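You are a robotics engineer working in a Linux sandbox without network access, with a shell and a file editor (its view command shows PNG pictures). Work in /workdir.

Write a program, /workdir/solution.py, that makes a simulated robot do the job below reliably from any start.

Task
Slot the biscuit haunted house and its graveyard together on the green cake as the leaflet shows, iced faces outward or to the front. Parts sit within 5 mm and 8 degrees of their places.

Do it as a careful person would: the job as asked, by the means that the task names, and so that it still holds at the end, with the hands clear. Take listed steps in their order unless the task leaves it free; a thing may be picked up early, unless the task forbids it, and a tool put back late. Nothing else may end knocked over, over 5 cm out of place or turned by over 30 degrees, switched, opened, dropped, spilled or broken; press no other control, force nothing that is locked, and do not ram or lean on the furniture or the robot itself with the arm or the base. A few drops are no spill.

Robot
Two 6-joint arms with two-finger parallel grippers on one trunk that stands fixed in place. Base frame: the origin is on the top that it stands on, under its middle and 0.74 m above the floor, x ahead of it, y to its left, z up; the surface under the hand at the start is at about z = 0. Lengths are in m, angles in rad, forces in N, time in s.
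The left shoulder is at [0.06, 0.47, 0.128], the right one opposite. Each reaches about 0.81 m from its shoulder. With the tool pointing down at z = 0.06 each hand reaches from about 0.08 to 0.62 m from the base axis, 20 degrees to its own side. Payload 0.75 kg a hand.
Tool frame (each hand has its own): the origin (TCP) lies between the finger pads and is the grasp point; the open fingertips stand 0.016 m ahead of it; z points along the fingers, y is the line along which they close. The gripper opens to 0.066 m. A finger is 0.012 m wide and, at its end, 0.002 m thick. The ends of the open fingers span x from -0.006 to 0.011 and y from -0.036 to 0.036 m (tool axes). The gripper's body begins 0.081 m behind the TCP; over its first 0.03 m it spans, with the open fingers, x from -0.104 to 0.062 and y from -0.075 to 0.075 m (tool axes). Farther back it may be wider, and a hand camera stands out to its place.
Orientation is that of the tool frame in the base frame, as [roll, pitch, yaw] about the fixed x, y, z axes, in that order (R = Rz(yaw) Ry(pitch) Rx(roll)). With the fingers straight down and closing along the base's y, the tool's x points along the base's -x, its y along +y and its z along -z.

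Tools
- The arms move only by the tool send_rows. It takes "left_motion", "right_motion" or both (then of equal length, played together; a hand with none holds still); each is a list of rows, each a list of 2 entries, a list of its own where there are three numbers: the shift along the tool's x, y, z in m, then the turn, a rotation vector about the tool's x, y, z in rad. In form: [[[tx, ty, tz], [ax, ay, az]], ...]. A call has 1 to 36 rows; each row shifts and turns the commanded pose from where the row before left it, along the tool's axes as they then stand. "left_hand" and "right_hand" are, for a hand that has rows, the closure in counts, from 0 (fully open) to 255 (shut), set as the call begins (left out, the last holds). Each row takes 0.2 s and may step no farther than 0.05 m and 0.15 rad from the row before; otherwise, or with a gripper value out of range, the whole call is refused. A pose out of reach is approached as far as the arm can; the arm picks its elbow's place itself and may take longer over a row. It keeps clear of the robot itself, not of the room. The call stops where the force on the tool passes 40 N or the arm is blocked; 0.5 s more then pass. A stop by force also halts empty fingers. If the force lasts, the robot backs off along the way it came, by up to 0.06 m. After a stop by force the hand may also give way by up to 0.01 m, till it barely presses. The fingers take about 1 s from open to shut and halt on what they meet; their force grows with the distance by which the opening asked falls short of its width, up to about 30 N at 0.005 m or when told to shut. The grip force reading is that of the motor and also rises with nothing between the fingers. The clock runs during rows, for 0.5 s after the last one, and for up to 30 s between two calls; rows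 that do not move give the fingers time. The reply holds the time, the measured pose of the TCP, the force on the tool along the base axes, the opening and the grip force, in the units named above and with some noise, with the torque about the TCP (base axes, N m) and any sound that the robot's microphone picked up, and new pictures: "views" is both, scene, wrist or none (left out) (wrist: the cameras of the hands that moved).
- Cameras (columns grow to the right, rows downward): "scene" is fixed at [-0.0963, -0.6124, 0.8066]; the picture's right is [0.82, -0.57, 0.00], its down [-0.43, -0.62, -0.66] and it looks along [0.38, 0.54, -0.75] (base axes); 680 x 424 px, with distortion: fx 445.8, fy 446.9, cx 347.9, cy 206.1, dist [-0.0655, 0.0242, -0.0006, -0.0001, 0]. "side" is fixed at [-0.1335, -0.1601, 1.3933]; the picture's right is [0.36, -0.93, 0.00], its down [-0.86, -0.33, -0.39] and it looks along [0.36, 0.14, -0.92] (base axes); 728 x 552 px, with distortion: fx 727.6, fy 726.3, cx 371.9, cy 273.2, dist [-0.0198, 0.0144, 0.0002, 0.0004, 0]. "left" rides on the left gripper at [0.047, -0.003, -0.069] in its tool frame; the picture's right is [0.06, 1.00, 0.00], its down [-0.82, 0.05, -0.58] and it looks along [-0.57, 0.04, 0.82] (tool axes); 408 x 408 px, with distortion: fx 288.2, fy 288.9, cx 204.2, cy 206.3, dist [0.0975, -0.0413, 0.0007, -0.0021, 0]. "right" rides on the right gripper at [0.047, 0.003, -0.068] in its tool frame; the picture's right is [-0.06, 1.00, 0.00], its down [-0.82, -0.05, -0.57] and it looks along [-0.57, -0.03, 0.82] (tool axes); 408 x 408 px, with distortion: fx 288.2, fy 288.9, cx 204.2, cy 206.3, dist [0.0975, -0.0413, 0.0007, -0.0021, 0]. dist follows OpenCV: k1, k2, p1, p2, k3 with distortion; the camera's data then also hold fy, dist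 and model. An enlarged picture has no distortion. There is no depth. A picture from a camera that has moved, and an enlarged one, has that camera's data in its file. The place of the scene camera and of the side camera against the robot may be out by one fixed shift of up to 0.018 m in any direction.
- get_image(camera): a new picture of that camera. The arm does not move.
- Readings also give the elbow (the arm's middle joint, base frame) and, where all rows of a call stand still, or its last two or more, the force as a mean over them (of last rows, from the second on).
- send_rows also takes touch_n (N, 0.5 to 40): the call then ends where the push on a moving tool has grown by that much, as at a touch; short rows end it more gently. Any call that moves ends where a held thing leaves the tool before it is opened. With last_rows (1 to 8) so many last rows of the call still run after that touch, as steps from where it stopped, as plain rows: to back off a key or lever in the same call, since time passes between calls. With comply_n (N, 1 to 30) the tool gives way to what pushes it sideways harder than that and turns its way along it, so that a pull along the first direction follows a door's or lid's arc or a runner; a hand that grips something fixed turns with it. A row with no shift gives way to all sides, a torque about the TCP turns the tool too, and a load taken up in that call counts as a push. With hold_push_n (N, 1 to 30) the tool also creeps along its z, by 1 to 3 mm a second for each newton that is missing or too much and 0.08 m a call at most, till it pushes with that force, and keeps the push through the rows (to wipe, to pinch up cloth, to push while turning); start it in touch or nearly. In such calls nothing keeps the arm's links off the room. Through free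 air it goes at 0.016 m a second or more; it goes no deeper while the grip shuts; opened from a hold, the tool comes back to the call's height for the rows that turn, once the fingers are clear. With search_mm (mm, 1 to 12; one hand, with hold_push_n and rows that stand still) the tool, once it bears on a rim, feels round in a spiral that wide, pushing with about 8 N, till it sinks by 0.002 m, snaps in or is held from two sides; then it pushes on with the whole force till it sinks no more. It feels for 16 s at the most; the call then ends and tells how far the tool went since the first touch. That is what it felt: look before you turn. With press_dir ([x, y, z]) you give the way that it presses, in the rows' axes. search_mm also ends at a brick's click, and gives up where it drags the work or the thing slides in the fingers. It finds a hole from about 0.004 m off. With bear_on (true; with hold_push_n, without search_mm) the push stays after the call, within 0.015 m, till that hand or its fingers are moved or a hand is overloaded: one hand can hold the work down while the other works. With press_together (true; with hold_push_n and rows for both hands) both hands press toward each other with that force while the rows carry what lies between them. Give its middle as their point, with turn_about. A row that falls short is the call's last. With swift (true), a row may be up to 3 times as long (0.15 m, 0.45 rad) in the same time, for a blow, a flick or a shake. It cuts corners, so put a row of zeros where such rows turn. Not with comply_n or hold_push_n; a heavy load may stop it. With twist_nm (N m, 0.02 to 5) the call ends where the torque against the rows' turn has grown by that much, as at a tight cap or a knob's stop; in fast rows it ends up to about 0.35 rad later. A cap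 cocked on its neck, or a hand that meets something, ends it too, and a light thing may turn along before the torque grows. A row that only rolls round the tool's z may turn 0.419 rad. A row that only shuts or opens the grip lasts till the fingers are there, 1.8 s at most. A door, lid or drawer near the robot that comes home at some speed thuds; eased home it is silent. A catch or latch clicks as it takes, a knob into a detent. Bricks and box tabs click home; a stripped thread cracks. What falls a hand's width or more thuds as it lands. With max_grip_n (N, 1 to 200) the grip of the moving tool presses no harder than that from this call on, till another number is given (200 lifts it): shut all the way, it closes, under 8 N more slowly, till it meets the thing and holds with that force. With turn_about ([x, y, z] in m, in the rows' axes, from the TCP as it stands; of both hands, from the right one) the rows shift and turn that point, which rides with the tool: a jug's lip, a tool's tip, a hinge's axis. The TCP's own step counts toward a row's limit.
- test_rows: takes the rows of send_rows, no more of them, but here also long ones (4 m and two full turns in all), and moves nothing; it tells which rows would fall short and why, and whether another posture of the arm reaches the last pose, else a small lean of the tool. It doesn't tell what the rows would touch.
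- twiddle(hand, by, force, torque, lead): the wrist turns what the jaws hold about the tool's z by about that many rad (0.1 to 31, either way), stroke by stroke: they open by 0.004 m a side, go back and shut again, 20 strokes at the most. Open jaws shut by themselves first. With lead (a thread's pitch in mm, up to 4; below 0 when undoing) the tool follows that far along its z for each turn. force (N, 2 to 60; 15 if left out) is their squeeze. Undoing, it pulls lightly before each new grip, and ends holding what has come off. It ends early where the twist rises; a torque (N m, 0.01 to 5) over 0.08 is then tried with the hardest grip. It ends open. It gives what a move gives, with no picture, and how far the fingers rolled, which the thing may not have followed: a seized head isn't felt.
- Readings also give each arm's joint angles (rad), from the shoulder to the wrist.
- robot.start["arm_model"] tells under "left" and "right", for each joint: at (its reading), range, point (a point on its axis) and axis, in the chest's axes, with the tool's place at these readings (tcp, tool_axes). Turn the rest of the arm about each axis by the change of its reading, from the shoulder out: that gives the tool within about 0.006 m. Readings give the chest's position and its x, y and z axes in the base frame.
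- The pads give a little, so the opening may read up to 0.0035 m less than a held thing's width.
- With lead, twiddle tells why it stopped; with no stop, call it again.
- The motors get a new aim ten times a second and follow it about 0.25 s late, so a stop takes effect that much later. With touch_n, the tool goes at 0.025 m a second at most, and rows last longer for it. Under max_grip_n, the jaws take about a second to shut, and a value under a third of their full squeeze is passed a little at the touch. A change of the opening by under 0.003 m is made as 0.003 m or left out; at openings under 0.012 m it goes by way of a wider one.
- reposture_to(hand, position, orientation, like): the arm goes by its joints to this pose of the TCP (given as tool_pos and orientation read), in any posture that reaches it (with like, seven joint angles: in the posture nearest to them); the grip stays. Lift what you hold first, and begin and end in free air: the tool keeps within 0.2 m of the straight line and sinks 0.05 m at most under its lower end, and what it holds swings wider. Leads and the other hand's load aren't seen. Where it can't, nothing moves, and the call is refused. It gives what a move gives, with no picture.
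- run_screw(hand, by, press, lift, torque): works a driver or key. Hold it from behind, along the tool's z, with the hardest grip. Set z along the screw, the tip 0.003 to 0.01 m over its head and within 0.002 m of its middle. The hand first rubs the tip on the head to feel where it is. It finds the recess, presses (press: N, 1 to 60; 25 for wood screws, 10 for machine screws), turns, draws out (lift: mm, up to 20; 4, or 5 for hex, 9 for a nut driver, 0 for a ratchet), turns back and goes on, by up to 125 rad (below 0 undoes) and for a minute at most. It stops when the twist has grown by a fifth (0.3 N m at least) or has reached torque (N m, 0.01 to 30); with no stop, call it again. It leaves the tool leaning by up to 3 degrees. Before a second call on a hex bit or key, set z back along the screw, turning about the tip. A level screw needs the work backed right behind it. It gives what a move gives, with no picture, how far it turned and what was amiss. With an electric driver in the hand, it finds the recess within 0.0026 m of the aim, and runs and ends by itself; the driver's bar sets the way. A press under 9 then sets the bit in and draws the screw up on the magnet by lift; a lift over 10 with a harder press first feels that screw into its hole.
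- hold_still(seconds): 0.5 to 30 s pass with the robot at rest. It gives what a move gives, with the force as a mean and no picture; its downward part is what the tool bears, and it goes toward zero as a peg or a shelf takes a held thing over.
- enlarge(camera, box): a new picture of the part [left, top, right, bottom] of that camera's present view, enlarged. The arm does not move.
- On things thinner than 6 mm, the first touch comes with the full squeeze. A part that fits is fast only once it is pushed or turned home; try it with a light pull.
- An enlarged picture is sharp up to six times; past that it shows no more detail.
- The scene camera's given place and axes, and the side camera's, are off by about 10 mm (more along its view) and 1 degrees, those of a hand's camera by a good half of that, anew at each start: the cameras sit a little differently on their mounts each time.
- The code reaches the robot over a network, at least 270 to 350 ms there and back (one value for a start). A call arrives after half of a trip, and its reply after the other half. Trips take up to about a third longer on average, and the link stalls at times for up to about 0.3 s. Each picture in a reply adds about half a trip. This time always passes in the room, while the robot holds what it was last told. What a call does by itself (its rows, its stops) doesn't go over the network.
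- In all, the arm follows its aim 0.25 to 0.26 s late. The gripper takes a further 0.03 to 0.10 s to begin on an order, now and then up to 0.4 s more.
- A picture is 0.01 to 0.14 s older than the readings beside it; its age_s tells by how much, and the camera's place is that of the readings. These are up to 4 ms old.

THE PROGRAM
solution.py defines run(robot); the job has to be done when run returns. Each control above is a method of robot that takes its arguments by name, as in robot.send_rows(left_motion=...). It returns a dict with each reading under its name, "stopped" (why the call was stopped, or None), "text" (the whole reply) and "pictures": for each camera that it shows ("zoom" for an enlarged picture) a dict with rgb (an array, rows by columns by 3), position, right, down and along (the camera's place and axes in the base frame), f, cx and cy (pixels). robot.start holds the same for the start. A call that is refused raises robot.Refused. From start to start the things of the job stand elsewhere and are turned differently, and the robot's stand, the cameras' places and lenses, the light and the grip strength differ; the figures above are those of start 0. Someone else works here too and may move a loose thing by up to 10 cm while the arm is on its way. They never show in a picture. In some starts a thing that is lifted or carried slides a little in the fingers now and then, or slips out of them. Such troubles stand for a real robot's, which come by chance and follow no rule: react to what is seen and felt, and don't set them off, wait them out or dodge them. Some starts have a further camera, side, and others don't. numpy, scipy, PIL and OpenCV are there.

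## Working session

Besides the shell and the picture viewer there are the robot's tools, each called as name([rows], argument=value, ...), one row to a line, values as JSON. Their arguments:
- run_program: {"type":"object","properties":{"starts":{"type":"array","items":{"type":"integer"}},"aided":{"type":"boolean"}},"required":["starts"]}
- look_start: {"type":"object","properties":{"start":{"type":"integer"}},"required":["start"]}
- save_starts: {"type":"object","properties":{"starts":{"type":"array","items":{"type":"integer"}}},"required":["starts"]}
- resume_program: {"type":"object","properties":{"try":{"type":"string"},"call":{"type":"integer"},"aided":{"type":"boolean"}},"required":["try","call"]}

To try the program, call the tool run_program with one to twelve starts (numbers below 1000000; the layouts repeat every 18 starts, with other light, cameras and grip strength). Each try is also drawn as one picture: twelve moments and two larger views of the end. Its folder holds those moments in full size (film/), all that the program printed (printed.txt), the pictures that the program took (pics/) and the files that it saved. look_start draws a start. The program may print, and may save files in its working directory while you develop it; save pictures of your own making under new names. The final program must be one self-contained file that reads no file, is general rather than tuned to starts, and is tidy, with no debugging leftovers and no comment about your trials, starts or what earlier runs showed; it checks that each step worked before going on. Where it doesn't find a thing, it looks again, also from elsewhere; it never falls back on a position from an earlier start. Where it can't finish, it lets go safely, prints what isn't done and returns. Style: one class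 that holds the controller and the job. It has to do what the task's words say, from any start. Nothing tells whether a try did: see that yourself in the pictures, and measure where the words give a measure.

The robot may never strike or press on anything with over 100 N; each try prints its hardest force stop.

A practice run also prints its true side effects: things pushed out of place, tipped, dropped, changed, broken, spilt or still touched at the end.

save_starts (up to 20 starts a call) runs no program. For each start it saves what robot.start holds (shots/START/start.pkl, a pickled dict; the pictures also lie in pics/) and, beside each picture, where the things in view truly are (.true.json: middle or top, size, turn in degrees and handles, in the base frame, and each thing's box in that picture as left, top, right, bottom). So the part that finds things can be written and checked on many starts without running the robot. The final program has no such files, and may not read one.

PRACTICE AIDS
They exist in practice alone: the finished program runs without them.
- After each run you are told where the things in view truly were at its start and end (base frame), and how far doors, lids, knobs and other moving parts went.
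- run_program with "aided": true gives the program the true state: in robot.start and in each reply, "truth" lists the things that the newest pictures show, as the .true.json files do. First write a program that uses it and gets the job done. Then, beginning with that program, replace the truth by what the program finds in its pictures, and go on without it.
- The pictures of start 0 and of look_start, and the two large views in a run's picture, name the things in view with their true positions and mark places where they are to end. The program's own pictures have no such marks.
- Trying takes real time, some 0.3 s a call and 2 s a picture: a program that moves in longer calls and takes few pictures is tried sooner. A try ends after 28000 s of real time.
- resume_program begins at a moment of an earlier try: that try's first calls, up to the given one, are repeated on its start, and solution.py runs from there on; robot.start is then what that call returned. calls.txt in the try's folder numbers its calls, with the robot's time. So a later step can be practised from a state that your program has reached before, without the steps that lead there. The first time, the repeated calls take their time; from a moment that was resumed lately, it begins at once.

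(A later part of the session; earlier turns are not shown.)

```bash
cd /workdir/runs; for r in 036_start1 036_start6 036_start12; do echo; echo "== $r"; grep -E "TROUBLE|TEXT|stop" $r/log.txt | cut -c1-150 | head -8; awk '$2=="T"{ if($3!=p||$6<c){printf "\n%s:", $3}; p=$3; c=$6; printf " %s>%s/%.1f",$5,$9,($8+$10)/2; if($7-$9>.5||$9-$7>.5) printf "(%s)",$7}' $r/log.txt; echo; done
```

```text
== 036_start1
439 TEXT ['stopped in row 1 (right hand): the held thing left the tool; the commanded pose is now the measured one']
439 stop right stopped in row 1 (right hand): the held thing left the tool; the commanded pose is now the measured one ght_grasp_force: 3.4
stopped in row 1 (right hand): the held thing left the tool; the commanded pose is now the measured one [-0.01  0.39  1.55  0.93  1.29 -1.85] [-0.01  
439 TROUBLE plain gable the right arm stopped: stopped in row 1 (right hand): the held thing left the tool; the commanded pose is now the measured one

house_front: 11.0>6.7/0.9 10.6>6.0/3.1 11.0>6.5/1.4 10.6>6.0/3.2 10.1>6.0/3.5 10.3>6.0/3.4 10.1>5.8/4.7
split_tree: 10.8>6.2/1.9 10.8>6.0/2.2 11.0>6.7/1.0 10.3>6.0/4.0 10.3>6.0/3.3 10.1>5.8/4.7 10.1>5.8/5.3
pointed_tree: 10.8>6.2/1.6 10.8>6.2/1.9 10.8>6.0/2.2 10.3>5.8/3.6 10.6>6.0/2.9 10.6>6.0/3.0 10.1>5.3/0.1(7.0) 10.3>7.2/0.0 10.1>4.8/0.2
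side_wall: 10.8>6.2/1.6 10.6>6.0/1.9 11.0>6.5/1.5 10.3>5.8/3.0 10.6>6.0/2.5 10.3>5.8/3.0 10.1>5.5/4.8 10.1>5.8/4.0
side_wall: 10.8>6.0/2.5 11.0>6.5/1.1 10.6>6.0/3.0 10.3>5.8/3.3 10.3>5.8/3.8 10.1>5.5/4.0 10.6>6.0/2.6 10.1>6.0/3.1 9.8>5.5/6.3(6.2) 10.3>4.8/0.0
gravestone: 10.8>6.2/2.0 10.8>6.0/2.4 11.0>6.5/1.1 10.6>5.8/2.6 10.1>5.5/4.2 10.6>6.0/2.5 10.1>5.5/4.0
plain_gable: 11.0>6.5/1.4 10.8>6.2/2.5 10.6>6.0/2.9 10.3>5.8/4.3 10.1>5.8/4.8 10.6>6.0/3.4
roof: 11.0>6.5/1.1 10.6>6.0/3.2 10.8>6.2/1.8 10.3>5.8/3.7 10.6>6.0/3.3 10.6>6.0/2.8 10.1>3.4/11.9(5.5) 10.3>6.5/0.0 10.3>6.7/0.0
roof: 10.6>6.0/2.6 11.0>6.5/1.5 10.6>6.0/2.8 10.6>6.0/2.4 10.1>6.0/3.8 10.1>5.8/4.0 10.3>5.8/4.0
bat: 11.0>6.7/1.4 10.6>6.0/3.0 11.0>6.7/1.2 10.6>6.0/3.4 10.1>5.8/5.0 10.1>5.8/4.3 10.1>5.8/4.4

== 036_start6
270 TEXT ['stopped in row 1 (left hand): the held thing left the tool; the commanded pose is now the measured one']
270 stop left stopped in row 1 (left hand): the held thing left the tool; the commanded pose is now the measured one ght_grasp_force: 0.0
stopped in row 1 (left hand): the held thing left the tool; the commanded pose is now the measured one [-0.26 -0.34  2.39  0.12  1.1  -1.91] [-0.27 -0
270 TROUBLE side wall the left arm stopped: stopped in row 1 (left hand): the held thing left the tool; the commanded pose is now the measured one
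440 TEXT ['stopped in row 1 (right hand): the held thing left the tool; the commanded pose is now the measured one']
440 stop right stopped in row 1 (right hand): the held thing left the tool; the commanded pose is now the measured one ht_grasp_force: 2.8
stopped in row 1 (right hand): the held thing left the tool; the commanded pose is now the measured one [ 0.09  0.22  1.83  0.96  1.19 -1.94] [ 0.09  
440 TROUBLE plain gable the right arm stopped: stopped in row 1 (right hand): the held thing left the tool; the commanded pose is now the measured one

house_front: 10.8>6.3/2.5 10.4>5.7/4.9 10.8>6.4/2.2 10.4>5.9/4.2 10.6>6.2/3.5 10.1>5.7/5.2 10.1>6.3/4.2(5.7) 10.2>5.7/4.3 10.4>5.9/3.8 9.8>6.2/3.1
split_tree: 10.4>5.7/4.0 10.8>6.6/3.2 10.6>6.2/3.0 10.2>5.7/4.2 10.4>5.9/3.6 10.6>6.2/3.4 10.1>5.7/5.2
pointed_tree: 10.9>6.3/1.5 10.4>5.7/3.8 10.6>6.2/2.3 10.6>6.0/2.4 10.5>5.9/3.3 10.2>5.7/4.5 10.6>6.0/2.2 9.9>5.5/4.8 9.9>5.5/5.0 9.9>5.5/5.2
side_wall: 10.9>6.3/1.2 10.9>6.3/1.4 10.6>6.2/2.1 10.1>5.6/4.3 10.6>5.9/2.7 10.2>5.6/4.3 10.6>6.0/2.9 9.9>5.5/5.0 10.1>5.9/2.3
side_wall: 10.5>5.7/3.4 10.8>6.2/1.5 10.4>5.7/3.5 10.4>5.7/3.0 10.2>5.6/4.0 10.6>6.0/2.6 10.4>5.7/3.6 10.4>5.7/4.2
gravestone: 10.6>6.2/2.0 10.6>6.0/2.6 10.8>6.2/1.9 10.2>5.6/4.2 10.6>6.0/2.2 10.5>5.7/3.2 10.5>5.7/2.8 10.2>5.7/4.0
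plain_gable: 10.4>5.9/3.8 10.9>6.4/1.6 10.4>5.9/4.0 10.6>6.2/2.8 10.1>5.7/4.7 10.5>6.0/3.5 10.6>6.2/2.9
roof: 10.6>6.0/3.0 10.4>5.7/3.8 10.8>6.2/1.6 10.2>5.7/4.3 10.6>6.2/2.0 10.2>5.7/4.2 10.6>6.2/2.4 10.1>5.7/4.5
roof: 10.6>6.0/2.3 10.6>6.0/3.0 10.4>5.9/4.0 10.5>6.0/3.1 10.4>5.9/3.2 10.4>5.7/4.1 10.4>5.9/3.6 10.4>5.9/3.5 10.4>5.7/4.0
bat: 10.8>6.2/2.2 10.4>5.7/3.9 10.8>6.2/2.6 10.2>5.7/4.3 10.6>6.2/2.5 10.1>5.7/4.4 10.6>6.2/3.0 10.1>5.7/5.0

== 036_start12
99 TEXT ['stopped in row 1 (left hand): the held thing left the tool; the commanded pose is now the measured one']
99 stop left stopped in row 1 (left hand): the held thing left the tool; the commanded pose is now the measured one 59
stopped in row 1 (left hand): the held thing left the tool; the commanded pose is now the measured one [-0.65  0.32  1.69  0.74  1.64  0.84] [-0.65  0
99 TROUBLE house front the left arm stopped: stopped in row 1 (left hand): the held thing left the tool; the commanded pose is now the measured one
465 TEXT ['stopped in row 1 (right hand): the held thing left the tool; the commanded pose is now the measured one']
465 stop right stopped in row 1 (right hand): the held thing left the tool; the commanded pose is now the measured one 7
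stopped in row 1 (right hand): the held thing left the tool; the commanded pose is now the measured one [ 0.05  0.19  1.8   0.79  1.3  -1.9 ] [ 0.05  
465 TROUBLE plain gable the right arm stopped: stopped in row 1 (right hand): the held thing left the tool; the commanded pose is now the measured one

house_front: 10.5>6.2/2.5 10.5>6.2/3.3 10.8>6.2/2.1 10.3>5.7/4.5 10.5>6.2/2.6 10.3>6.2/2.7 10.3>6.2/6.1 10.3>6.2/2.5 10.3>5.7/4.0
split_tree: 10.5>5.9/3.1 10.8>6.5/2.3 10.5>5.9/3.6 10.3>5.9/4.2 10.5>5.9/3.5 10.3>5.9/3.8 10.5>5.9/2.8 10.0>5.7/5.1
pointed_tree: 10.5>5.9/2.9 10.8>6.2/1.4 10.5>5.9/2.3 10.5>5.9/2.7 10.5>5.9/2.8 10.3>5.7/3.7 10.5>5.7/2.8 10.3>5.7/3.7
side_wall: 10.8>6.2/2.2 10.5>5.9/3.2 10.8>6.2/1.3 10.3>5.7/3.8 10.5>5.9/2.7 10.5>5.9/2.5 10.5>5.9/3.0 10.3>5.7/3.5
side_wall: 10.8>6.2/1.6 10.8>6.2/2.4 10.8>6.2/2.0 10.5>5.9/3.0 10.5>5.7/3.3 10.5>5.9/2.5
gravestone: 10.8>6.2/0.9 10.8>6.2/1.4 10.5>5.7/3.1 10.3>5.7/3.8 10.3>5.7/3.4 10.5>5.7/2.9 10.5>5.9/3.0 10.3>5.7/3.7
plain_gable: 10.8>6.2/2.7 10.5>5.9/3.5 10.8>6.5/1.9 10.5>5.9/3.8 10.5>6.2/3.6 10.5>5.9/4.0 10.5>6.2/2.9
roof: 10.5>5.9/2.5 10.5>6.2/2.7 10.5>5.9/3.1 10.3>6.2/3.8 10.3>5.9/3.8 10.5>6.2/2.3 10.3>5.7/3.6 10.3>5.9/3.6 10.0>5.7/4.7
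roof: 10.5>6.2/2.8 10.5>5.9/3.1 10.8>6.5/1.9 10.5>5.9/3.6 10.3>5.9/3.6(6.5) 10.5>5.9/3.8 10.3>6.2/2.1 10.3>5.7/3.8
bat: 10.5>5.9/3.4 10.8>6.2/2.2 10.5>6.5/4.7 10.5>5.9/3.7 10.3>5.9/3.7 10.5>6.2/2.5 10.3>5.9/4.4 10.0>5.7/5.4
```

```bash
cd /workdir/runs; for x in "036_start1 439" "036_start6 270" "036_start6 440" "036_start12 99" "036_start12 465"; do set -- $x; echo "== $x"; awk -v c=$2 '$1+0>=c-8 && $1+0<=c && $2=="T"' $1/log.txt | tail -2;  sed -n "$(($2-3)),$(($2+1))p" $1/calls.txt | tr '\n' ';'; echo; done; grep -A8 "^99 stop" 036_start12/log.txt | cut -c1-200; grep -A8 "^270 stop" 036_start6/log.txt | cut -c1-200
```

```text
== 036_start1 439
432 T plain_gable 11 10.6 6 6.0 3.1 6.0 3.6
436 728.0 s send_rows;437 729.6 s send_rows;438 731.2 s send_rows;439 732.0 s send_rows;440 733.2 s send_rows;
== 036_start6 270
262 T side_wall 13 9.9 8 5.5 4.8 5.5 5.3
267 T side_wall 15 10.1 9 5.7 2.4 5.9 2.2
267 522.7 s send_rows;268 524.0 s send_rows;269 525.6 s send_rows;270 526.5 s send_rows;271 527.7 s send_rows;
== 036_start6 440
432 T plain_gable 8 10.5 6 6.0 3.3 6.0 3.8
437 T plain_gable 10 10.6 7 6.2 2.9 6.2 2.9
437 756.4 s send_rows;438 758.0 s send_rows;439 759.7 s send_rows;440 760.5 s send_rows;441 761.7 s send_rows;
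== 036_start12 99
92 T house_front 13 10.3 8 6.5 2.4 6.2 2.5
95 T house_front 14 10.3 9 5.7 4.0 5.7 4.1
96 291.1 s send_rows;97 292.6 s send_rows;98 293.7 s send_rows;99 295.5 s send_rows;100 296.9 s send_rows;
== 036_start12 465
463 T plain_gable 14 10.5 7 6.2 2.9 6.2 2.9
462 835.5 s send_rows;463 836.8 s send_rows;464 838.0 s send_rows;465 839.3 s send_rows;466 841.0 s send_rows;
99 stop left stopped in row 1 (left hand): the held thing left the tool; the commanded pose is now the measured one 59
right_grasp_force: 0.0
right_joint angles: [0.407, -0.25, 0.0, 1.682, 0.159, 1.737, 0.201]
right_elbow: [0.0449, -0.4768, 0.4331]
left joints allow a turn about the tool's z of: [2.094, -3.84]
chest position: [0.0001, 0.0, 0.1281]
chest axes: [[1.0, 0.0, 0.0], [0.0, 1.0, 0.0], [0.0, 0.0, 1.0]]
stopped in row 1 (left hand): the held thing left the tool; the commanded pose is now the measured one [-0.65  0.32  1.69  0.74  1.64  0.84] [-0.65  0.32  1.69  0.74  1.65  0.84]
99 TROUBLE house front the left arm stopped: stopped in row 1 (left hand): the held thing left the tool; the commanded pose is now the measured one
270 stop left stopped in row 1 (left hand): the held thing left the tool; the commanded pose is now the measured one ght_grasp_force: 0.0
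right_joint angles: [0.415, -0.267, 0.0, 1.709, 0.157, 1.707, 0.152]
right_elbow: [0.0401, -0.479, 0.4329]
left joints allow a turn about the tool's z of: [4.887, -1.047]
chest position: [-0.0001, 0.0001, 0.1281]
chest axes: [[1.0, 0.0, 0.0], [0.0, 1.0, 0.0], [0.0, 0.0, 1.0]]
stopped in row 1 (left hand): the held thing left the tool; the commanded pose is now the measured one [-0.26 -0.34  2.39  0.12  1.1  -1.91] [-0.27 -0.35  2.39  0.12  1.1  -1.91]
270 TROUBLE side wall the left arm stopped: stopped in row 1 (left hand): the held thing left the tool; the commanded pose is now the measured one
272 travel left 2 [-0.61 -0.26  2.2  -0.05  1.13  0.96] [276.2  302.21 126.88]
```

```bash
cd /workdir/dev; wc -l src/*; cat build.sh; cat src/0_head* src/a_math* src/b_shapes*
```

```text
   16 src/0_head.py
  173 src/a_math.py
  125 src/b_shapes.py
  204 src/c_vision.py
  126 src/d_kit.py
   75 src/e_hand.py
  250 src/m_motion.py
  240 src/n_look.py
   97 src/p_job.py
  207 src/q_steps.py
 1513 total
#!/bin/bash
# usage: build.sh [experiment.py]  -> /workdir/solution.py
cd /workdir/dev
cat src/*.py > /workdir/solution.py
if [ -n "$1" ]; then cat dbg.py "$@" >> /workdir/solution.py; fi
python -m py_compile /workdir/solution.py && wc -l /workdir/solution.py
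"""Builds the biscuit haunted house and its graveyard on the green cake.

The hands' cameras and joints are calibrated on the cake. Each part is then found by its edges,
pinched lightly, handed to the other arm if need be, and lowered into its place while the free
hand's camera watches.
"""
import math
from types import SimpleNamespace as Record

import cv2
import numpy as np
from scipy.sparse.csgraph import dijkstra
from scipy.spatial.transform import Rotation

MM = 0.001
DEG = math.pi / 180


# ---------------------------------------------------------------- rigid motions
# A pose is a 4 x 4 matrix. Most functions here also take stacks of poses or angles.

X, Y, Z = np.eye(3)
HERE = np.eye(4)


def length(v):
    return np.linalg.norm(v, axis=-1)


def unit(v):
    return v / (length(v)[..., None] + 1e-12)


def about(axis, angle):
    x, y, z = axis
    K = np.array([[0, -z, y], [z, 0, -x], [-y, x, 0]])
    angle = np.asarray(angle)[..., None, None]
    return np.eye(3) + np.sin(angle) * K + (1 - np.cos(angle)) * (K @ K)


def turn(vector):
    return cv2.Rodrigues(np.asarray(vector, float))[0]


def turn_vector(R):
    s = 0.5 * np.array([R[2, 1] - R[1, 2], R[0, 2] - R[2, 0], R[1, 0] - R[0, 1]])
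    sine, cosine = np.linalg.norm(s), 0.5 * (np.trace(R) - 1)
    if cosine < -0.99:
        return Rotation.from_matrix(R).as_rotvec()
    return s * np.arctan2(sine, cosine) / sine if sine > 1e-12 else s


def pose(position=(0, 0, 0), R=np.eye(3)):
    position = np.asarray(position, float)
    T = np.zeros(np.broadcast_shapes(position.shape[:-1], R.shape[:-2]) + (4, 4))
    T[..., :3, :3], T[..., :3, 3], T[..., 3, 3] = R, position, 1
    return T


def spin(axis, angle):
    return pose(R=about(axis, angle))


def flat_pose(x, y, z, yaw):
    return pose((x, y, z), about(Z, yaw))


def yaw_of(T):
    return np.arctan2(T[1, 0], T[0, 0])


def invert(T):
    R = T[..., :3, :3].swapaxes(-1, -2)
    return pose(-(R @ T[..., :3, 3:])[..., 0], R)


def apply(T, points):
    points = np.asarray(points, float)
    origin = T[..., None, :3, 3] if T.ndim > 2 and points.ndim > 1 else T[..., :3, 3]
    return points @ T[..., :3, :3].swapaxes(-1, -2) + origin


def twist(x):
    """The pose that shifts by x[:3] and turns by the rotation vector x[3:]."""
    return pose(x[:3], turn(x[3:6]))


def untwist(T):
    return np.r_[T[:3, 3], turn_vector(T[:3, :3])]


def shifted(T, by):
    return pose(by) @ T


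def turned_at(point, motion):
    """The same turn, made about another point."""
    return pose(point) @ motion @ pose(-np.asarray(point))


def blend(A, B, t):
    R = A[:3, :3] @ turn(t * turn_vector(A[:3, :3].T @ B[:3, :3]))
    return pose(A[:3, 3] + t * (B[:3, 3] - A[:3, 3]), R)


def apart(A, B, point=(0, 0, 0)):
    """Distance (at a point that rides with them) and angle between two poses."""
    return length(apply(A, point) - apply(B, point)), length(turn_vector(A[:3, :3].T @ B[:3, :3]))


def short_of(value, wanted, scale):
    """A cost that is nil from the wanted value up, and one at a scale's length below it."""
    return (np.maximum(wanted - value, 0) / scale) ** 2


# ---------------------------------------------------------------- the arm

UPPER_ARM = np.array([0.05955, 0.0, 0.3])
KINK = math.atan2(UPPER_ARM[0], UPPER_ARM[2])
FOREARM, HAND = 0.3, 0.1998
JOINT_LOW = np.array([-2.2, -1.4, 0.45, -2.6, 0.2, -3.05])
JOINT_HIGH = np.array([2.2, 1.22, 3.10, 2.6, 2.199, 3.05])
JOINT_SETS = np.array([[(k >> bit) & 1 for bit in range(6)] for k in range(1, 64)], float)
JOINT_TRAVEL = np.array([0.45, 0.4, 0.3, 0.15, 0.15, 0.08])
NUDGE_NOISE = 1e-3 * np.array([0.4, 1.5, 1.0, 0.5, 0.5, 0.5])
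ARM_SPREAD = np.array([0.02, 0.02, 0.02, 0.06, 0.06, 0.06] + [0.005] * 6 + [0.002] * 3)
VIEW_SPREAD = np.array([0.2 * MM] * 3 + [0.0006] * 3)


def frames(q):
    """The poses of the upper arm, the forearm and the tool, seen from the shoulder."""
    upper = about(Z, q[..., 0]) @ about(Y, q[..., 1])
    fore = upper @ about(Y, q[..., 2])
    hand = fore @ about(Z, q[..., 3]) @ about(Y, q[..., 4]) @ about(Z, q[..., 5])
    elbow = upper @ UPPER_ARM
    return (pose(R=upper @ about(Y, KINK)), pose(elbow, fore),
            pose(elbow + FOREARM * fore[..., 2] + HAND * hand[..., 2], hand))


def chain(q):
    """The tool's pose, a point on each joint's axis, and the axes."""
    _, fore, T = frames(q)
    elbow, wrist, level = fore[:3, 3], apply(fore, FOREARM * Z), fore[:3, 1]
    axes = np.array([Z, level, level, fore[:3, 2], fore[:3, :3] @ about(Z, q[3])[:, 1], T[:3, 2]])
    return T, np.array([np.zeros(3), np.zeros(3), elbow, wrist, wrist, wrist]), axes


def joints_for(T):
    """Joint angles (elbow up) for a tool pose seen from the shoulder; stretched if too far."""
    x, y, z = np.moveaxis(T[..., :3, 3] - HAND * T[..., :3, 2], -1, 0)
    upper = length(UPPER_ARM)
    c = np.clip((x * x + y * y + z * z - upper ** 2 - FOREARM ** 2) / (2 * upper * FOREARM), -1, 1)
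    waist, bend = np.arctan2(y, x), np.arccos(c)
    lean = np.arctan2(np.hypot(x, y), z) - np.arctan2(FOREARM * np.sin(bend), upper + FOREARM * c)
    R = about(Y, -lean - bend) @ about(Z, -waist) @ T[..., :3, :3]
    return np.stack([waist, lean - KINK, bend + KINK, np.arctan2(R[..., 1, 2], R[..., 0, 2]),
                     np.arccos(np.clip(R[..., 2, 2], -1, 1)), np.arctan2(R[..., 2, 1], -R[..., 2, 0])], -1)


def jacobian(q, point=(0, 0, 0)):
    """How a point that rides with the tool moves, and how the tool turns, with each joint."""
    T, points, axes = chain(q)
    return np.vstack([np.cross(axes, apply(T, point) - points).T, axes.T])


def spare_travel(q):
    """How far the joint that is nearest to its limit can still go."""
    return np.minimum(q - JOINT_LOW, JOINT_HIGH - q).min(axis=-1)


def eased(count):
    """Shares of a way, in steps that begin and end gently."""
    t = np.arange(1, count + 1) / count
    return t - 0.8 * np.sin(2 * math.pi * t) / (2 * math.pi)


def give(q):
    """How far a joint's aim lies from its angle at rest (sag under the arm's weight), and by how
    much more when it just moves (friction), rad."""
    T, points, axes = chain(q)
    masses = ((0.8, 2, 0.65 * points[2]), (0.75, 3, 0.4 * points[2] + 0.6 * points[3]),
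              (0.9, 6, points[3] + 0.1 * T[:3, 2] - 0.015 * T[:3, 0]))
    torque = np.zeros(6)
    for mass, carried_by, centre in masses:
        lever, a = centre - points[:carried_by], axes[:carried_by]
        torque[:carried_by] += 9.81 * mass * (a[:, 1] * lever[:, 0] - a[:, 0] * lever[:, 1])
    sag = np.array([0.0, -2.0, -0.7, -7.0, -12.0, -20.0]) * torque
    friction = np.array([3.0, 4.5 + 1.7 * abs(torque[1]), 4.5, 3.0, 4.0, 3.0])
    return 1e-3 * sag, 1e-3 * friction


# ---------------------------------------------------------------- shapes
# A shape is an outline in its own x-y plane, given a thickness along its z. A solid is a pair of
# a shape and its pose. What moves is also stood in for by balls: rows of centre and radius.

def rectangle(x0, x1, y0, y1, radius=0.0):
    """An anticlockwise outline, with round corners if a radius is given."""
    if not radius:
        return np.array([(x0, y0), (x1, y0), (x1, y1), (x0, y1)], float)
    centres = rectangle(x0 + radius, x1 - radius, y0 + radius, y1 - radius)
    angles = (np.arange(4)[:, None] + 2 + np.linspace(0, 1, 6)) * math.pi / 2
    return (centres[:, None] + radius * np.stack([np.cos(angles), np.sin(angles)], -1)).reshape(-1, 2)


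def circle(x, y, radius, corners=16):
    angles = np.arange(corners) * 2 * math.pi / corners
    return np.c_[x + radius * np.cos(angles), y + radius * np.sin(angles)]


def mirrored(half):
    """The whole outline from its right half, which runs upward."""
    half = np.array(half, float)
    return np.vstack([half, half[half[:, 0] != 0][::-1] * (-1, 1)])


def along(outline, spacing):
    """Points spread along the sides of an outline, and the direction of each."""
    points, ways = [], []
    for a, b in zip(outline, np.roll(outline, -1, axis=0)):
        count = max(1, round(length(b - a) / spacing))
        points += [a + (b - a) * (k + 0.5) / count for k in range(count)]
        ways += [unit(b - a)] * count
    return np.array(points), np.array(ways)


def rim(outline, z, slopes, spacing=4.0, crease=1.0, contour=1.0):
    """Edge samples round an outline (mm) at the height z. Each row holds the point, the edge's
    direction, the normals of the two faces that meet there (slopes: degrees from z outward),
    and how plainly the edge shows as a crease between them and as a contour."""
    points, ways = along(outline, spacing)
    one = np.ones(len(points))
    outward = np.c_[ways[:, 1], -ways[:, 0], 0 * one]
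    normals = [math.cos(a * DEG) * Z + math.sin(a * DEG) * outward for a in slopes]
    return np.c_[points * MM, z * MM * one, ways, 0 * one, *normals, crease * one, contour * one]


def prism(outline, low, high, edges=None):
    """A shape from an outline and its reach along z, all in mm."""
    cell = max(0.5, np.ptp(outline, axis=0).max() / 400)
    corner = outline.min(axis=0) - 60
    size = np.ceil((outline.max(axis=0) + 60 - corner) / cell).astype(int)
    solid = np.zeros(size[::-1], np.uint8)
    cv2.fillPoly(solid, [np.round((outline - corner) / cell * 16).astype(np.int32)], 1, shift=4)
    outside = cv2.distanceTransform(1 - solid, cv2.DIST_L2, cv2.DIST_MASK_PRECISE)
    inside = cv2.distanceTransform(solid, cv2.DIST_L2, cv2.DIST_MASK_PRECISE)
    box = np.array([[*outline.min(axis=0), low], [*outline.max(axis=0), high]]) * MM
    return Record(outline=outline * MM, box=box, middle=box.mean(axis=0), edges=edges, round=False,
                  field=(outside - np.maximum(inside - 1, 0)) * cell * MM, corner=corner * MM, cell=cell * MM)


def block(x0, x1, y0, y1, z0, z1):
    return prism(rectangle(x0, x1, y0, y1), z0, z1)


def balls_of(shape, size, extra=0.0):
    """Balls of about this size (mm) that fill a block, each grown by the extra."""
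    counts = np.maximum(np.round((shape.box[1] - shape.box[0]) / (size * MM)), 1).astype(int)
    cell = (shape.box[1] - shape.box[0]) / counts
    centres = shape.box[0] + (np.indices(counts).reshape(3, -1).T + 0.5) * cell
    return np.c_[centres, np.full(len(centres), 0.36 * length(cell) + extra * MM)]


def moved_balls(T, balls):
    centres = apply(T, balls[:, :3])
    return np.concatenate([centres, np.broadcast_to(balls[:, 3:], centres.shape[:-1] + (1,))], -1)


def from_outline(shape, points):
    """Signed distance of points from the outline, in the shape's x-y plane."""
    rows, columns = shape.field.shape
    u, v = [(points[..., k] - shape.corner[k]) / shape.cell for k in (0, 1)]
    column, row = np.clip(u, 0, columns - 1), np.clip(v, 0, rows - 1)
    near = shape.field[(row + 0.5).astype(int), (column + 0.5).astype(int)]
    return near + np.hypot(u - column, v - row) * shape.cell


def room_of(balls, solids, enough=0.04):
    """For each set in a stack of balls, its least distance from the solids, up to enough."""
    least = np.full(len(balls), enough)
    if not len(balls):
        return least
    reach = balls[..., 3].max() + enough
    low, high = balls[..., :3].min(axis=(0, 1)), balls[..., :3].max(axis=(0, 1))
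    flat = balls.reshape(-1, 4)
    for shape, T in solids:
        middle, half = apply(T, shape.middle), abs(T[:3, :3]) @ (shape.box[1] - shape.middle) + reach
        if np.any(middle - half > high) or np.any(middle + half < low):
            continue
        near = np.flatnonzero(abs(flat[:, 0] - middle[0]) < half[0])
        for k in (2, 1):
            near = near[abs(flat[near, k] - middle[k]) < half[k]]
        local = (flat[near, :3] - T[:3, 3]) @ T[:3, :3]
        side = from_outline(shape, local)
        deep = np.maximum(shape.box[0, 2] - local[:, 2], local[:, 2] - shape.box[1, 2])
        gap = np.where((side > 0) & (deep > 0), np.hypot(side, deep), np.maximum(side, deep))
        np.minimum.at(least, near // balls.shape[1], gap - flat[near, 3])
    return least


def hidden(solids, eye, points, grow=0.0):
    """Which points lie behind one of the solids, seen from the eye (or each from its own)."""
    result = np.zeros(len(points), bool)
    for shape, T in solids:
        start = (points - T[:3, 3]) @ T[:3, :3]
        ray = (eye - points) @ T[:3, :3] + 1e-12
        a, b = (shape.box[0] - grow - start) / ray, (shape.box[1] + grow - start) / ray
        enter = np.maximum(np.minimum(a, b).max(axis=1), 0)
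        leave = np.minimum(np.maximum(a, b).min(axis=1), 1)
        hit = np.flatnonzero((leave > enter) & ~result)
        if len(hit):
            t = enter[hit, None] + (leave - enter)[hit, None] * np.linspace(0, 1, 14)
            inside = from_outline(shape, start[hit, None] + t[..., None] * ray[hit, None])
            result[hit] = inside.min(axis=1) < grow
    return result
```

```bash
cd /workdir/dev; cat src/c_vision* src/d_kit*
```

```text
# ---------------------------------------------------------------- pictures

EDGE_NOISE = 0.6
TABLE_X, TABLE_Y = (-0.1, 0.75), (-0.75, 0.75)


def make_view(picture):
    """A picture with its lens and the camera's pose, as they are given."""
    u, _, v = np.linalg.svd(np.array([picture["right"], picture["down"], picture["along"]]).T)
    return Record(rgb=np.asarray(picture["rgb"], np.float32), pose=pose(picture["position"], u @ v), vague=[],
                  focal=np.array([picture["f"], picture.get("fy", picture["f"])]),
                  centre=np.array([picture["cx"], picture["cy"]]) - 0.5,
                  dist=np.array(picture.get("dist", np.zeros(5)), float))


def project(view, points):
    local = (points - view.pose[:3, 3]) @ view.pose[:3, :3]
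    depth = np.maximum(local[..., 2], 1e-3)
    x, y = local[..., 0] / depth, local[..., 1] / depth
    if view.dist.any():
        k1, k2, p1, p2 = view.dist[:4]
        r2 = np.minimum(x * x + y * y, 1.5)
        radial = 1 + r2 * (k1 + k2 * r2)
        x, y = (x * radial + 2 * p1 * x * y + p2 * (r2 + 2 * x * x),
                y * radial + 2 * p2 * x * y + p1 * (r2 + 2 * y * y))
    return np.stack([x, y], -1) * view.focal + view.centre


def rays(view, pixels):
    """The directions in which the camera sees these pixels."""
    K = np.array([[view.focal[0], 0, view.centre[0]], [0, view.focal[1], view.centre[1]], [0, 0, 1]])
    flat = cv2.undistortPoints(np.array(pixels, float).reshape(-1, 1, 2), K, view.dist)[:, 0]
    return unit(np.c_[flat, np.ones(len(flat))] @ view.pose[:3, :3].T)


def in_picture(view, pixels, border=3):
    return ((pixels > border) & (pixels < np.array(view.rgb.shape[1::-1]) - 1 - border)).all(axis=-1)


def sample(image, pixels, border=cv2.BORDER_REPLICATE):
    """The image's values at a two-dimensional array of pixel places."""
    return cv2.remap(image, pixels.astype(np.float32), None, cv2.INTER_LINEAR, borderMode=border)


def greenness(rgb):
    return (rgb[..., 1] - 0.25 * rgb[..., 0] - 0.75 * rgb[..., 2]) / (rgb.sum(axis=-1) / 3 + 30) \
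        - 1.5 * np.maximum(rgb[..., 0] - rgb[..., 1], 0) / (rgb.sum(axis=-1) / 3 + 30)


def from_above(view, image, height, cell=4 * MM):
    """The image laid on the level plane at this height; rows run along x, columns along y."""
    x, y = np.meshgrid(np.arange(*TABLE_X, cell), np.arange(*TABLE_Y, cell), indexing="ij")
    ground = np.stack([x, y, np.full_like(x, height)], -1)
    return sample(image, project(view, ground), cv2.BORDER_CONSTANT), ground


def match_slab(mask, ground, shape, yaws):
    """The level pose at which a slab's top best covers the mask, with a bare band round it."""
    cell = ground[1, 0, 0] - ground[0, 0, 0]
    half = int(np.linalg.norm(shape.outline, axis=1).max() / cell) + 8
    steps = np.arange(-half, half + 1) * cell
    around = np.stack([*np.meshgrid(steps, steps, indexing="ij"), np.zeros((len(steps),) * 2)], -1)
    best = (-np.inf, None)
    for yaw in yaws:
        edge = from_outline(shape, around @ about(Z, yaw))
        stencil = ((edge < 0) - 1.0 * ((edge > 4 * MM) & (edge < 20 * MM))) / (edge < 0).sum()
        score = cv2.filter2D(mask, -1, stencil.astype(np.float32), borderType=cv2.BORDER_CONSTANT)
        spot = np.unravel_index(score.argmax(), score.shape)
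        if score[spot] > best[0]:
            best = (score[spot], flat_pose(*ground[spot], yaw))
    return best


# ---------------------------------------------------------------- fitting edges

def facing_edges(shape, eye):
    """Rows of point, direction and weight for the edges that face an eye in the shape's frame."""
    edges = shape.edges
    sight = unit(eye - edges[:, :3])
    if shape.round:
        keep = abs((edges[:, 3:] * sight).sum(axis=1)) < 0.045
        return np.c_[edges[:, :3], unit(np.cross(edges[:, 3:], sight)), np.ones(len(edges))][keep]
    one, other = (edges[:, 6:9] * sight).sum(axis=1), (edges[:, 9:12] * sight).sum(axis=1)
    weight = np.where(np.minimum(one, other) < 0, edges[:, 13], edges[:, 12])
    keep = (np.maximum(one, other) > 0.05) & (weight > 0) & (abs((edges[:, 3:6] * sight).sum(axis=1)) < 0.97)
    return np.c_[edges[:, :6], weight][keep]


def visible_edges(view, members, T, solids=()):
    """The edge samples of some solids that the camera should see, in the frame T: points,
    directions, weights. Other solids hide what is behind them, the view's vague ones with a margin."""
    eye, rows = view.pose[:3, 3], []
    for shape, U in members:
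        edges = facing_edges(shape, apply(invert(U), eye))
        rows.append(np.c_[apply(U, edges[:, :3]), edges[:, 3:6] @ U[:3, :3].T, edges[:, 6]])
    edges = np.vstack(rows)
    edges = edges[in_picture(view, project(view, edges[:, :3]))]
    edges = edges[~hidden(solids, eye, edges[:, :3], -0.7 * MM)]
    edges = edges[~hidden(view.vague, eye, edges[:, :3], 1.5 * MM)]
    return apply(invert(T), edges[:, :3]), edges[:, 3:6] @ T[:3, :3], edges[:, 6]


def edge_normals(view, points, ways):
    """Where edge samples fall in the picture, and the normal of each there."""
    pixels = project(view, points)
    tangent = unit(project(view, points + 1e-4 * ways) - pixels)
    return pixels, np.c_[-tangent[:, 1], tangent[:, 0]]


def tones(view):
    """The picture on a scale where a step counts alike in light and in shade."""
    if not hasattr(view, "tones"):
        light = np.log(view.rgb + 25)
        grey = light.mean(axis=2, keepdims=True)
        view.tones = (0.6 * grey + 1.6 * (light - grey)).astype(np.float32)
    return view.tones


def edge_maps(view, blur):
    """For each of eight directions, how clearly an edge with that normal passes each pixel."""
    image = cv2.GaussianBlur(tones(view), (0, 0), 0.9)
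    gx, gy = [np.atleast_3d(cv2.Sobel(image, cv2.CV_32F, 1 - k, k, scale=1 / 8)) for k in (0, 1)]
    xx, xy, yy = (gx * gx).sum(axis=2), (gx * gy).sum(axis=2), (gy * gy).sum(axis=2)
    total = xx + yy + 1e-9
    maps = []
    for angle in np.arange(8) * math.pi / 8:
        c, s = math.cos(angle), math.sin(angle)
        share = (c * c * xx + 2 * c * s * xy + s * s * yy) / total
        maps.append(cv2.GaussianBlur((share * share) ** 2 * total / (total + 0.03 ** 2), (0, 0), blur))
    return np.array(maps)


def search(sights, poses, shifts, blur):
    """The best of all poses, each moved by all shifts. A sight is a view and edge samples."""
    score = np.zeros((len(poses), len(shifts)))
    for view, edges in sights:
        maps, every = edge_maps(view, blur), max(1, len(edges[0]) // 100)
        points, ways, weight = [a[::every] for a in edges]
        for k, T in enumerate(poses if len(points) else ()):
            placed = apply(T, points)
            _, normal = edge_normals(view, placed, ways @ T[:3, :3].T)
            bins = np.round(np.arctan2(normal[:, 1], normal[:, 0]) * 8 / math.pi).astype(int) % 8
            pixels = project(view, placed + shifts[:, None])
            inside = in_picture(view, pixels, 0)
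            pixels = (pixels * inside[..., None] + 0.5).astype(int)
            score[k] += (maps[bins, pixels[..., 1], pixels[..., 0]] * inside) @ weight * every
    k, n = np.unravel_index(score.argmax(), score.shape)
    return shifted(poses[k], shifts[n])


def grid(*spans):
    """All sums of one multiple of each step; a span is (step vector, multiples either way)."""
    points = np.zeros((1, 3))
    for step, count in spans:
        points = (points[:, None] + np.arange(-count, count + 1)[:, None] * step).reshape(-1, 3)
    return points


def nearest_edges(view, pixels, normal, reach):
    """How far along each normal the picture's edge lies (pixels), and how strong it is."""
    steps = np.arange(-reach - 1.5, reach + 1.51, 0.5)
    tangent = normal[:, ::-1] * (1, -1)
    line = pixels[:, None] + steps[:, None] * normal[:, None]
    profile = sum(sample(tones(view), line + k * tangent[:, None]) for k in (-1, 0, 1)) / 3
    slope = np.linalg.norm(profile[:, 2:] - profile[:, :-2], axis=2)
    before, here, after = slope[:, :-2], slope[:, 1:-1], slope[:, 2:]
    steps = steps[2:-2]
    peaks = (here >= before) & (here >= after)
    pick = np.argmax(peaks * here / (here + 0.1) * np.exp(-0.5 * (steps / reach) ** 2), axis=1)
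    a, b, c, found = [v[np.arange(len(pick)), pick] for v in (before, here, after, peaks)]
    return steps[pick] + 0.25 * (a - c) / np.minimum(a - 2 * b + c, -1e-9) * found, b * found


def refine(sights, T, spread, reaches=(5, 4, 3, 2, 2), prior=None):
    """Moves a shape's pose till its edges lie on those of the pictures. A sight is (view, edge
    samples); spread is how far the pose may be from the prior, along and about its own axes.
    Gives the pose, the share of the edges found, and the information about the pose."""
    prior = T if prior is None else prior
    stiffness = np.diag(1 / np.asarray(spread, float) ** 2)
    sights = [(view, edges) for view, edges in sights if len(edges[0]) >= 4]
    if not sights:
        return Record(pose=T, support=0.0, count=0, information=np.zeros((6, 6)))
    for reach in reaches:
        rows = []
        for view, (points, ways, weight) in sights:
            pixels, normal = edge_normals(view, apply(T, points), ways @ T[:3, :3].T)
            offset, strength = nearest_edges(view, pixels, normal, reach)
            slopes = [((project(view, apply(T @ twist(1e-5 * e), points)) - pixels) * normal).sum(axis=1)
                      for e in np.eye(6)]
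            clear = strength ** 2 / (strength ** 2 + 0.03 ** 2) * in_picture(view, pixels)
            rows.append(np.c_[np.array(slopes).T / 1e-5, offset, weight, clear])
        J, offset, weight, clear = np.split(np.vstack(rows), [6, 7, 8], axis=1)
        offset, weight, clear = offset[:, 0], weight[:, 0], clear[:, 0]
        drift, step = untwist(invert(prior) @ T), np.zeros(6)
        for scale in (reach / 2, reach / 3, reach / 4, reach / 4):
            trust = weight * clear / (1 + ((offset - J @ step) / scale) ** 2) ** 2
            information = J.T @ (trust[:, None] * J) / EDGE_NOISE ** 2
            pull = J.T @ (trust * offset) / EDGE_NOISE ** 2 - stiffness @ drift
            step = np.linalg.solve(information + stiffness, pull)
        T = T @ twist(step)
    support = weight @ (clear * (abs(offset - J @ step) < 1.0)) / weight.sum()
    return Record(pose=T, support=support, count=len(weight), information=information)


# ---------------------------------------------------------------- the kit (mm)
# The cake's frame lies on its top, in the middle of the house: x to the back, y to the left.
# A rack's lies on the table, under its gable. A part's lies at its foot: y up, z out of the icing.

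CAKE_TOP = 21.5 * MM
CAKE_MIDDLE = np.array([-40, -45, 0]) * MM
SLOTS = [(50, 0, 8, 60.7), (-50, 0, 8, 60.7), (0, 48, 50.7, 8), (0, -48, 50.7, 8),
         (12, -145, 8, 36.5), (-70, -107, 8, 24.5), (-70, -167, 8, 24.5), (-122, -140, 8, 24.5),
         (-92, 55, 8, 24.5), (-134, 63, 8, 44.6), (-134, -63, 8, 44.6)]
PEG_HOLE = (-94, -50)
UPRIGHT = pose(R=np.array([-Y, Z, -X]).T)


def cake_shape():
    outline = rectangle(-150.5, 70.5, -199.5, 109.7, 12)
    edges = [rim(outline, 0, (0, 90), 12, crease=0.3)]
    for x, y, deep, wide in SLOTS:
        for z, wider, slopes, crease in ((-1.5, 0, (45, 90), 1.0), (0, 1.5, (0, 45), 0.0)):
            a, b = deep / 2 + wider, wide / 2 + wider
            edges.append(rim(rectangle(x - a, x + a, y - b, y + b)[::-1], z, slopes, crease=crease))
    edges.append(rim(circle(*PEG_HOLE, 4.3, 10)[::-1], -1.5, (45, 90)))
    for k in range(4):
        edges.append(rim(circle(-68 - 22 * k, 3 if k % 2 else -3, 7.6, 12), 0.5, (0, 90)))
    return prism(outline, -CAKE_TOP / MM, 0, np.vstack(edges))


def rack_shape():
    outline = rectangle(-242, 22, -120, 120, 9)
    return prism(outline, 0, 22, rim(outline, 22, (0, 90), 12, crease=0.2, contour=0.6))


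def biscuit(half):
    """A biscuit's shape, with its balls, its area and its centre of mass."""
    outline = mirrored(half)
    shape = prism(outline, -3.5, 3.5, np.vstack([rim(outline, 3.2, (0, 90), 2.5, crease=0.2),
                                                 rim(outline, -3.2, (180, 90), 2.5, crease=0.2)]))
    points = np.vstack([outline, along(outline, 14)[0]]) * MM
    shape.balls = np.c_[points, np.zeros(len(points)), np.full(len(points), 3.5 * MM)]
    moments = cv2.moments(outline.astype(np.float32))
    shape.area, shape.centre = moments["m00"] * MM ** 2, moments["m01"] / moments["m00"] * MM * Y
    return shape


def pumpkin():
    """A body on a peg. Its edges are points of its skin with their normals; those that a camera
    sees at a grazing angle make its contour."""
    body = [(16 * math.cos(a), 28 + 12 * math.sin(a)) for a in np.arange(-75, 76, 7.5) * DEG]
    half = np.array([(3, 0), (4, 1), *body, (2, 40), (2, 45)])
    shape = biscuit(half)
    shape.box[:, 2], shape.round, shape.centre = (-12 * MM, 12 * MM), True, 28 * MM * Y
    side = rim(np.vstack([(0, 0), half, (0, 45)]), 0, (90, 90), 2.0)
    side = side[side[:, 0] > 1.5 * MM]
    turns = about(Y, np.arange(0, 360, 5) * DEG)
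    shape.edges = np.concatenate([side[:, k:k + 3] @ turns for k in (0, 6)], -1).reshape(-1, 6)
    shape.balls = np.array([(0, 4, 0, 5), (0, 12, 0, 5), (0, 28, 0, 16)]) * MM
    return shape


CAKE, RACK = cake_shape(), rack_shape()
GABLE = biscuit([(30, 0), (30, 16), (55, 16), (55, 64), (59.5, 66.2), (76.5, 80.3), (73, 84.3), (68.6, 83.4),
                 (61.8, 77.3), (5.4, 144.5), (4, 142.5), (4, 129.5)])
BRANCHES = np.array([(25, 0), (14, 30), (27, 42), (42, 44), (40, 53), (26, 54), (32, 74), (23, 76), (14, 57), (12, 86)])
SHAPES = {
    "plain gable": GABLE,
    "house front": GABLE,
    "side wall": biscuit([(25, 0), (25, 16), (45.5, 16), (45.5, 82)]),
    "bat": biscuit([(44, 0), (45.8, 2), (45.8, 10), (54.3, 10), (54.3, 2), (56, 0), (64, 0), (64, 34), (52, 40),
                    (66, 56), (36.5, 68), (22.5, 54), (10.5, 52), (9, 70), (4, 62)]),
    "roof": biscuit([(43, 0), (45.3, 3), (45.3, 8), (54.7, 8), (54.7, 3), (57.2, 0), (68, 0), (68, 93)]),
    "split tree": biscuit([(18, 0), (18, 16), *(BRANCHES + (0, 16)), (6.2, 102), (4.2, 98.5), (4.1, 51.8)]),
    "pointed tree": biscuit([(4.1, 36), (4.2, 2.8), (6.1, 0), *BRANCHES, (0, 98)]),
    "gravestone": biscuit([(12, 0), (12, 16), (16, 16), (16, 42), (14, 50), (8, 56), (0, 58)]),
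    "ghost": biscuit([(12, 0), (12, 16), (18, 16), (14, 36), (22, 46), (13, 50), (12, 62), (6, 68), (0, 70)]),
    "fence": biscuit([(22, 0), (22, 16), (31, 16), (31, 42), (24.8, 51), (18.5, 42), (18.5, 33), (6.2, 33),
                      (6.2, 42), (0, 51)]),
    "pumpkin": pumpkin(),
}
SEATS = {
    "left": [("house front", 0, 0), ("split tree", -75, 60), ("pointed tree", -75, -60),
             ("side wall", -150, 62), ("side wall", -150, -62), ("gravestone", -220, 96.4),
             ("gravestone", -220, 34.4), ("gravestone", -220, -27.6), ("ghost", -220, -91.6)],
    "right": [("plain gable", 0, 0), ("roof", -55, 0), ("roof", -110, 0), ("bat", -165, 0),
              ("fence", -220, 85), ("fence", -220, -8)],
}


def standing(x, y, z=-16, yaw=0, lean=0):
    """The pose of a part with its foot here; at no yaw its icing faces the front."""
    return flat_pose(x * MM, y * MM, z * MM, yaw * DEG) @ UPRIGHT @ spin(X, -lean * DEG)


def place(kind, poses, clear=55, mouth=16, skew=0, on=()):
    """Where a part goes: equally good poses, the lifts (mm) at which it is clear of all and at
    which it begins to engage, the yaw with which it comes down, and the kinds that carry it."""
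    return Record(kind=kind, poses=poses, clear=clear * MM, mouth=mouth * MM, skew=skew * DEG, on=on)


GABLES = ("plain gable", "house front")
LEAFLET = [
    place("plain gable", [standing(50, 0)], clear=45),
    place("house front", [standing(-50, 0)], clear=45),
    place("side wall", [standing(0, 48, yaw=-90)], clear=115, skew=22),
    place("side wall", [standing(0, -48, yaw=90)], clear=115, skew=22),
    place("bat", [standing(0, 0, 103.5, yaw) for yaw in (90, -90)], mouth=25, on=GABLES),
    place("roof", [standing(0, 69.6, 57.4, -90, 40)], clear=45, mouth=14, on=GABLES),
    place("roof", [standing(0, -69.6, 57.4, 90, 40)], clear=45, mouth=14, on=GABLES),
    place("split tree", [standing(12, -145)]),
    place("pointed tree", [standing(12, -145, 0, yaw) for yaw in (90, -90)], 110, 86, on=("split tree",)),
    place("gravestone", [standing(-70, -107)]),
    place("gravestone", [standing(-70, -167)]),
    place("gravestone", [standing(-122, -140)]),
    place("pumpkin", [standing(*PEG_HOLE, yaw=yaw) for yaw in range(0, 360, 20)]),
    place("ghost", [standing(-92, 55)]),
    place("fence", [standing(-134, 63)]),
    place("fence", [standing(-134, -63)]),
]

# What the arms keep away from, in the cake's frame: the table, the walls of its corner, the
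# leaning leaflet and the other things on the right.
ROOM = [(block(-600, 400, -1200, 600, -150, -21.5), HERE), (block(-800, 400, 520, 700, -50, 900), HERE),
        (block(320, 500, -1200, 600, -50, 900), HERE),
        (prism(np.array([(98, -22), (320, -22), (320, 255), (262, 255)]), -215, 310), spin(X, 90 * DEG)),
        (block(30, 110, -660, -570, -22, 165), HERE), (block(-170, 400, -1200, -600, -22, 110), HERE)]
RACK_ZONES = {"left": block(-250, 180, 150, 460, -22, 135), "right": block(-270, 200, -560, -220, -22, 135)}
```

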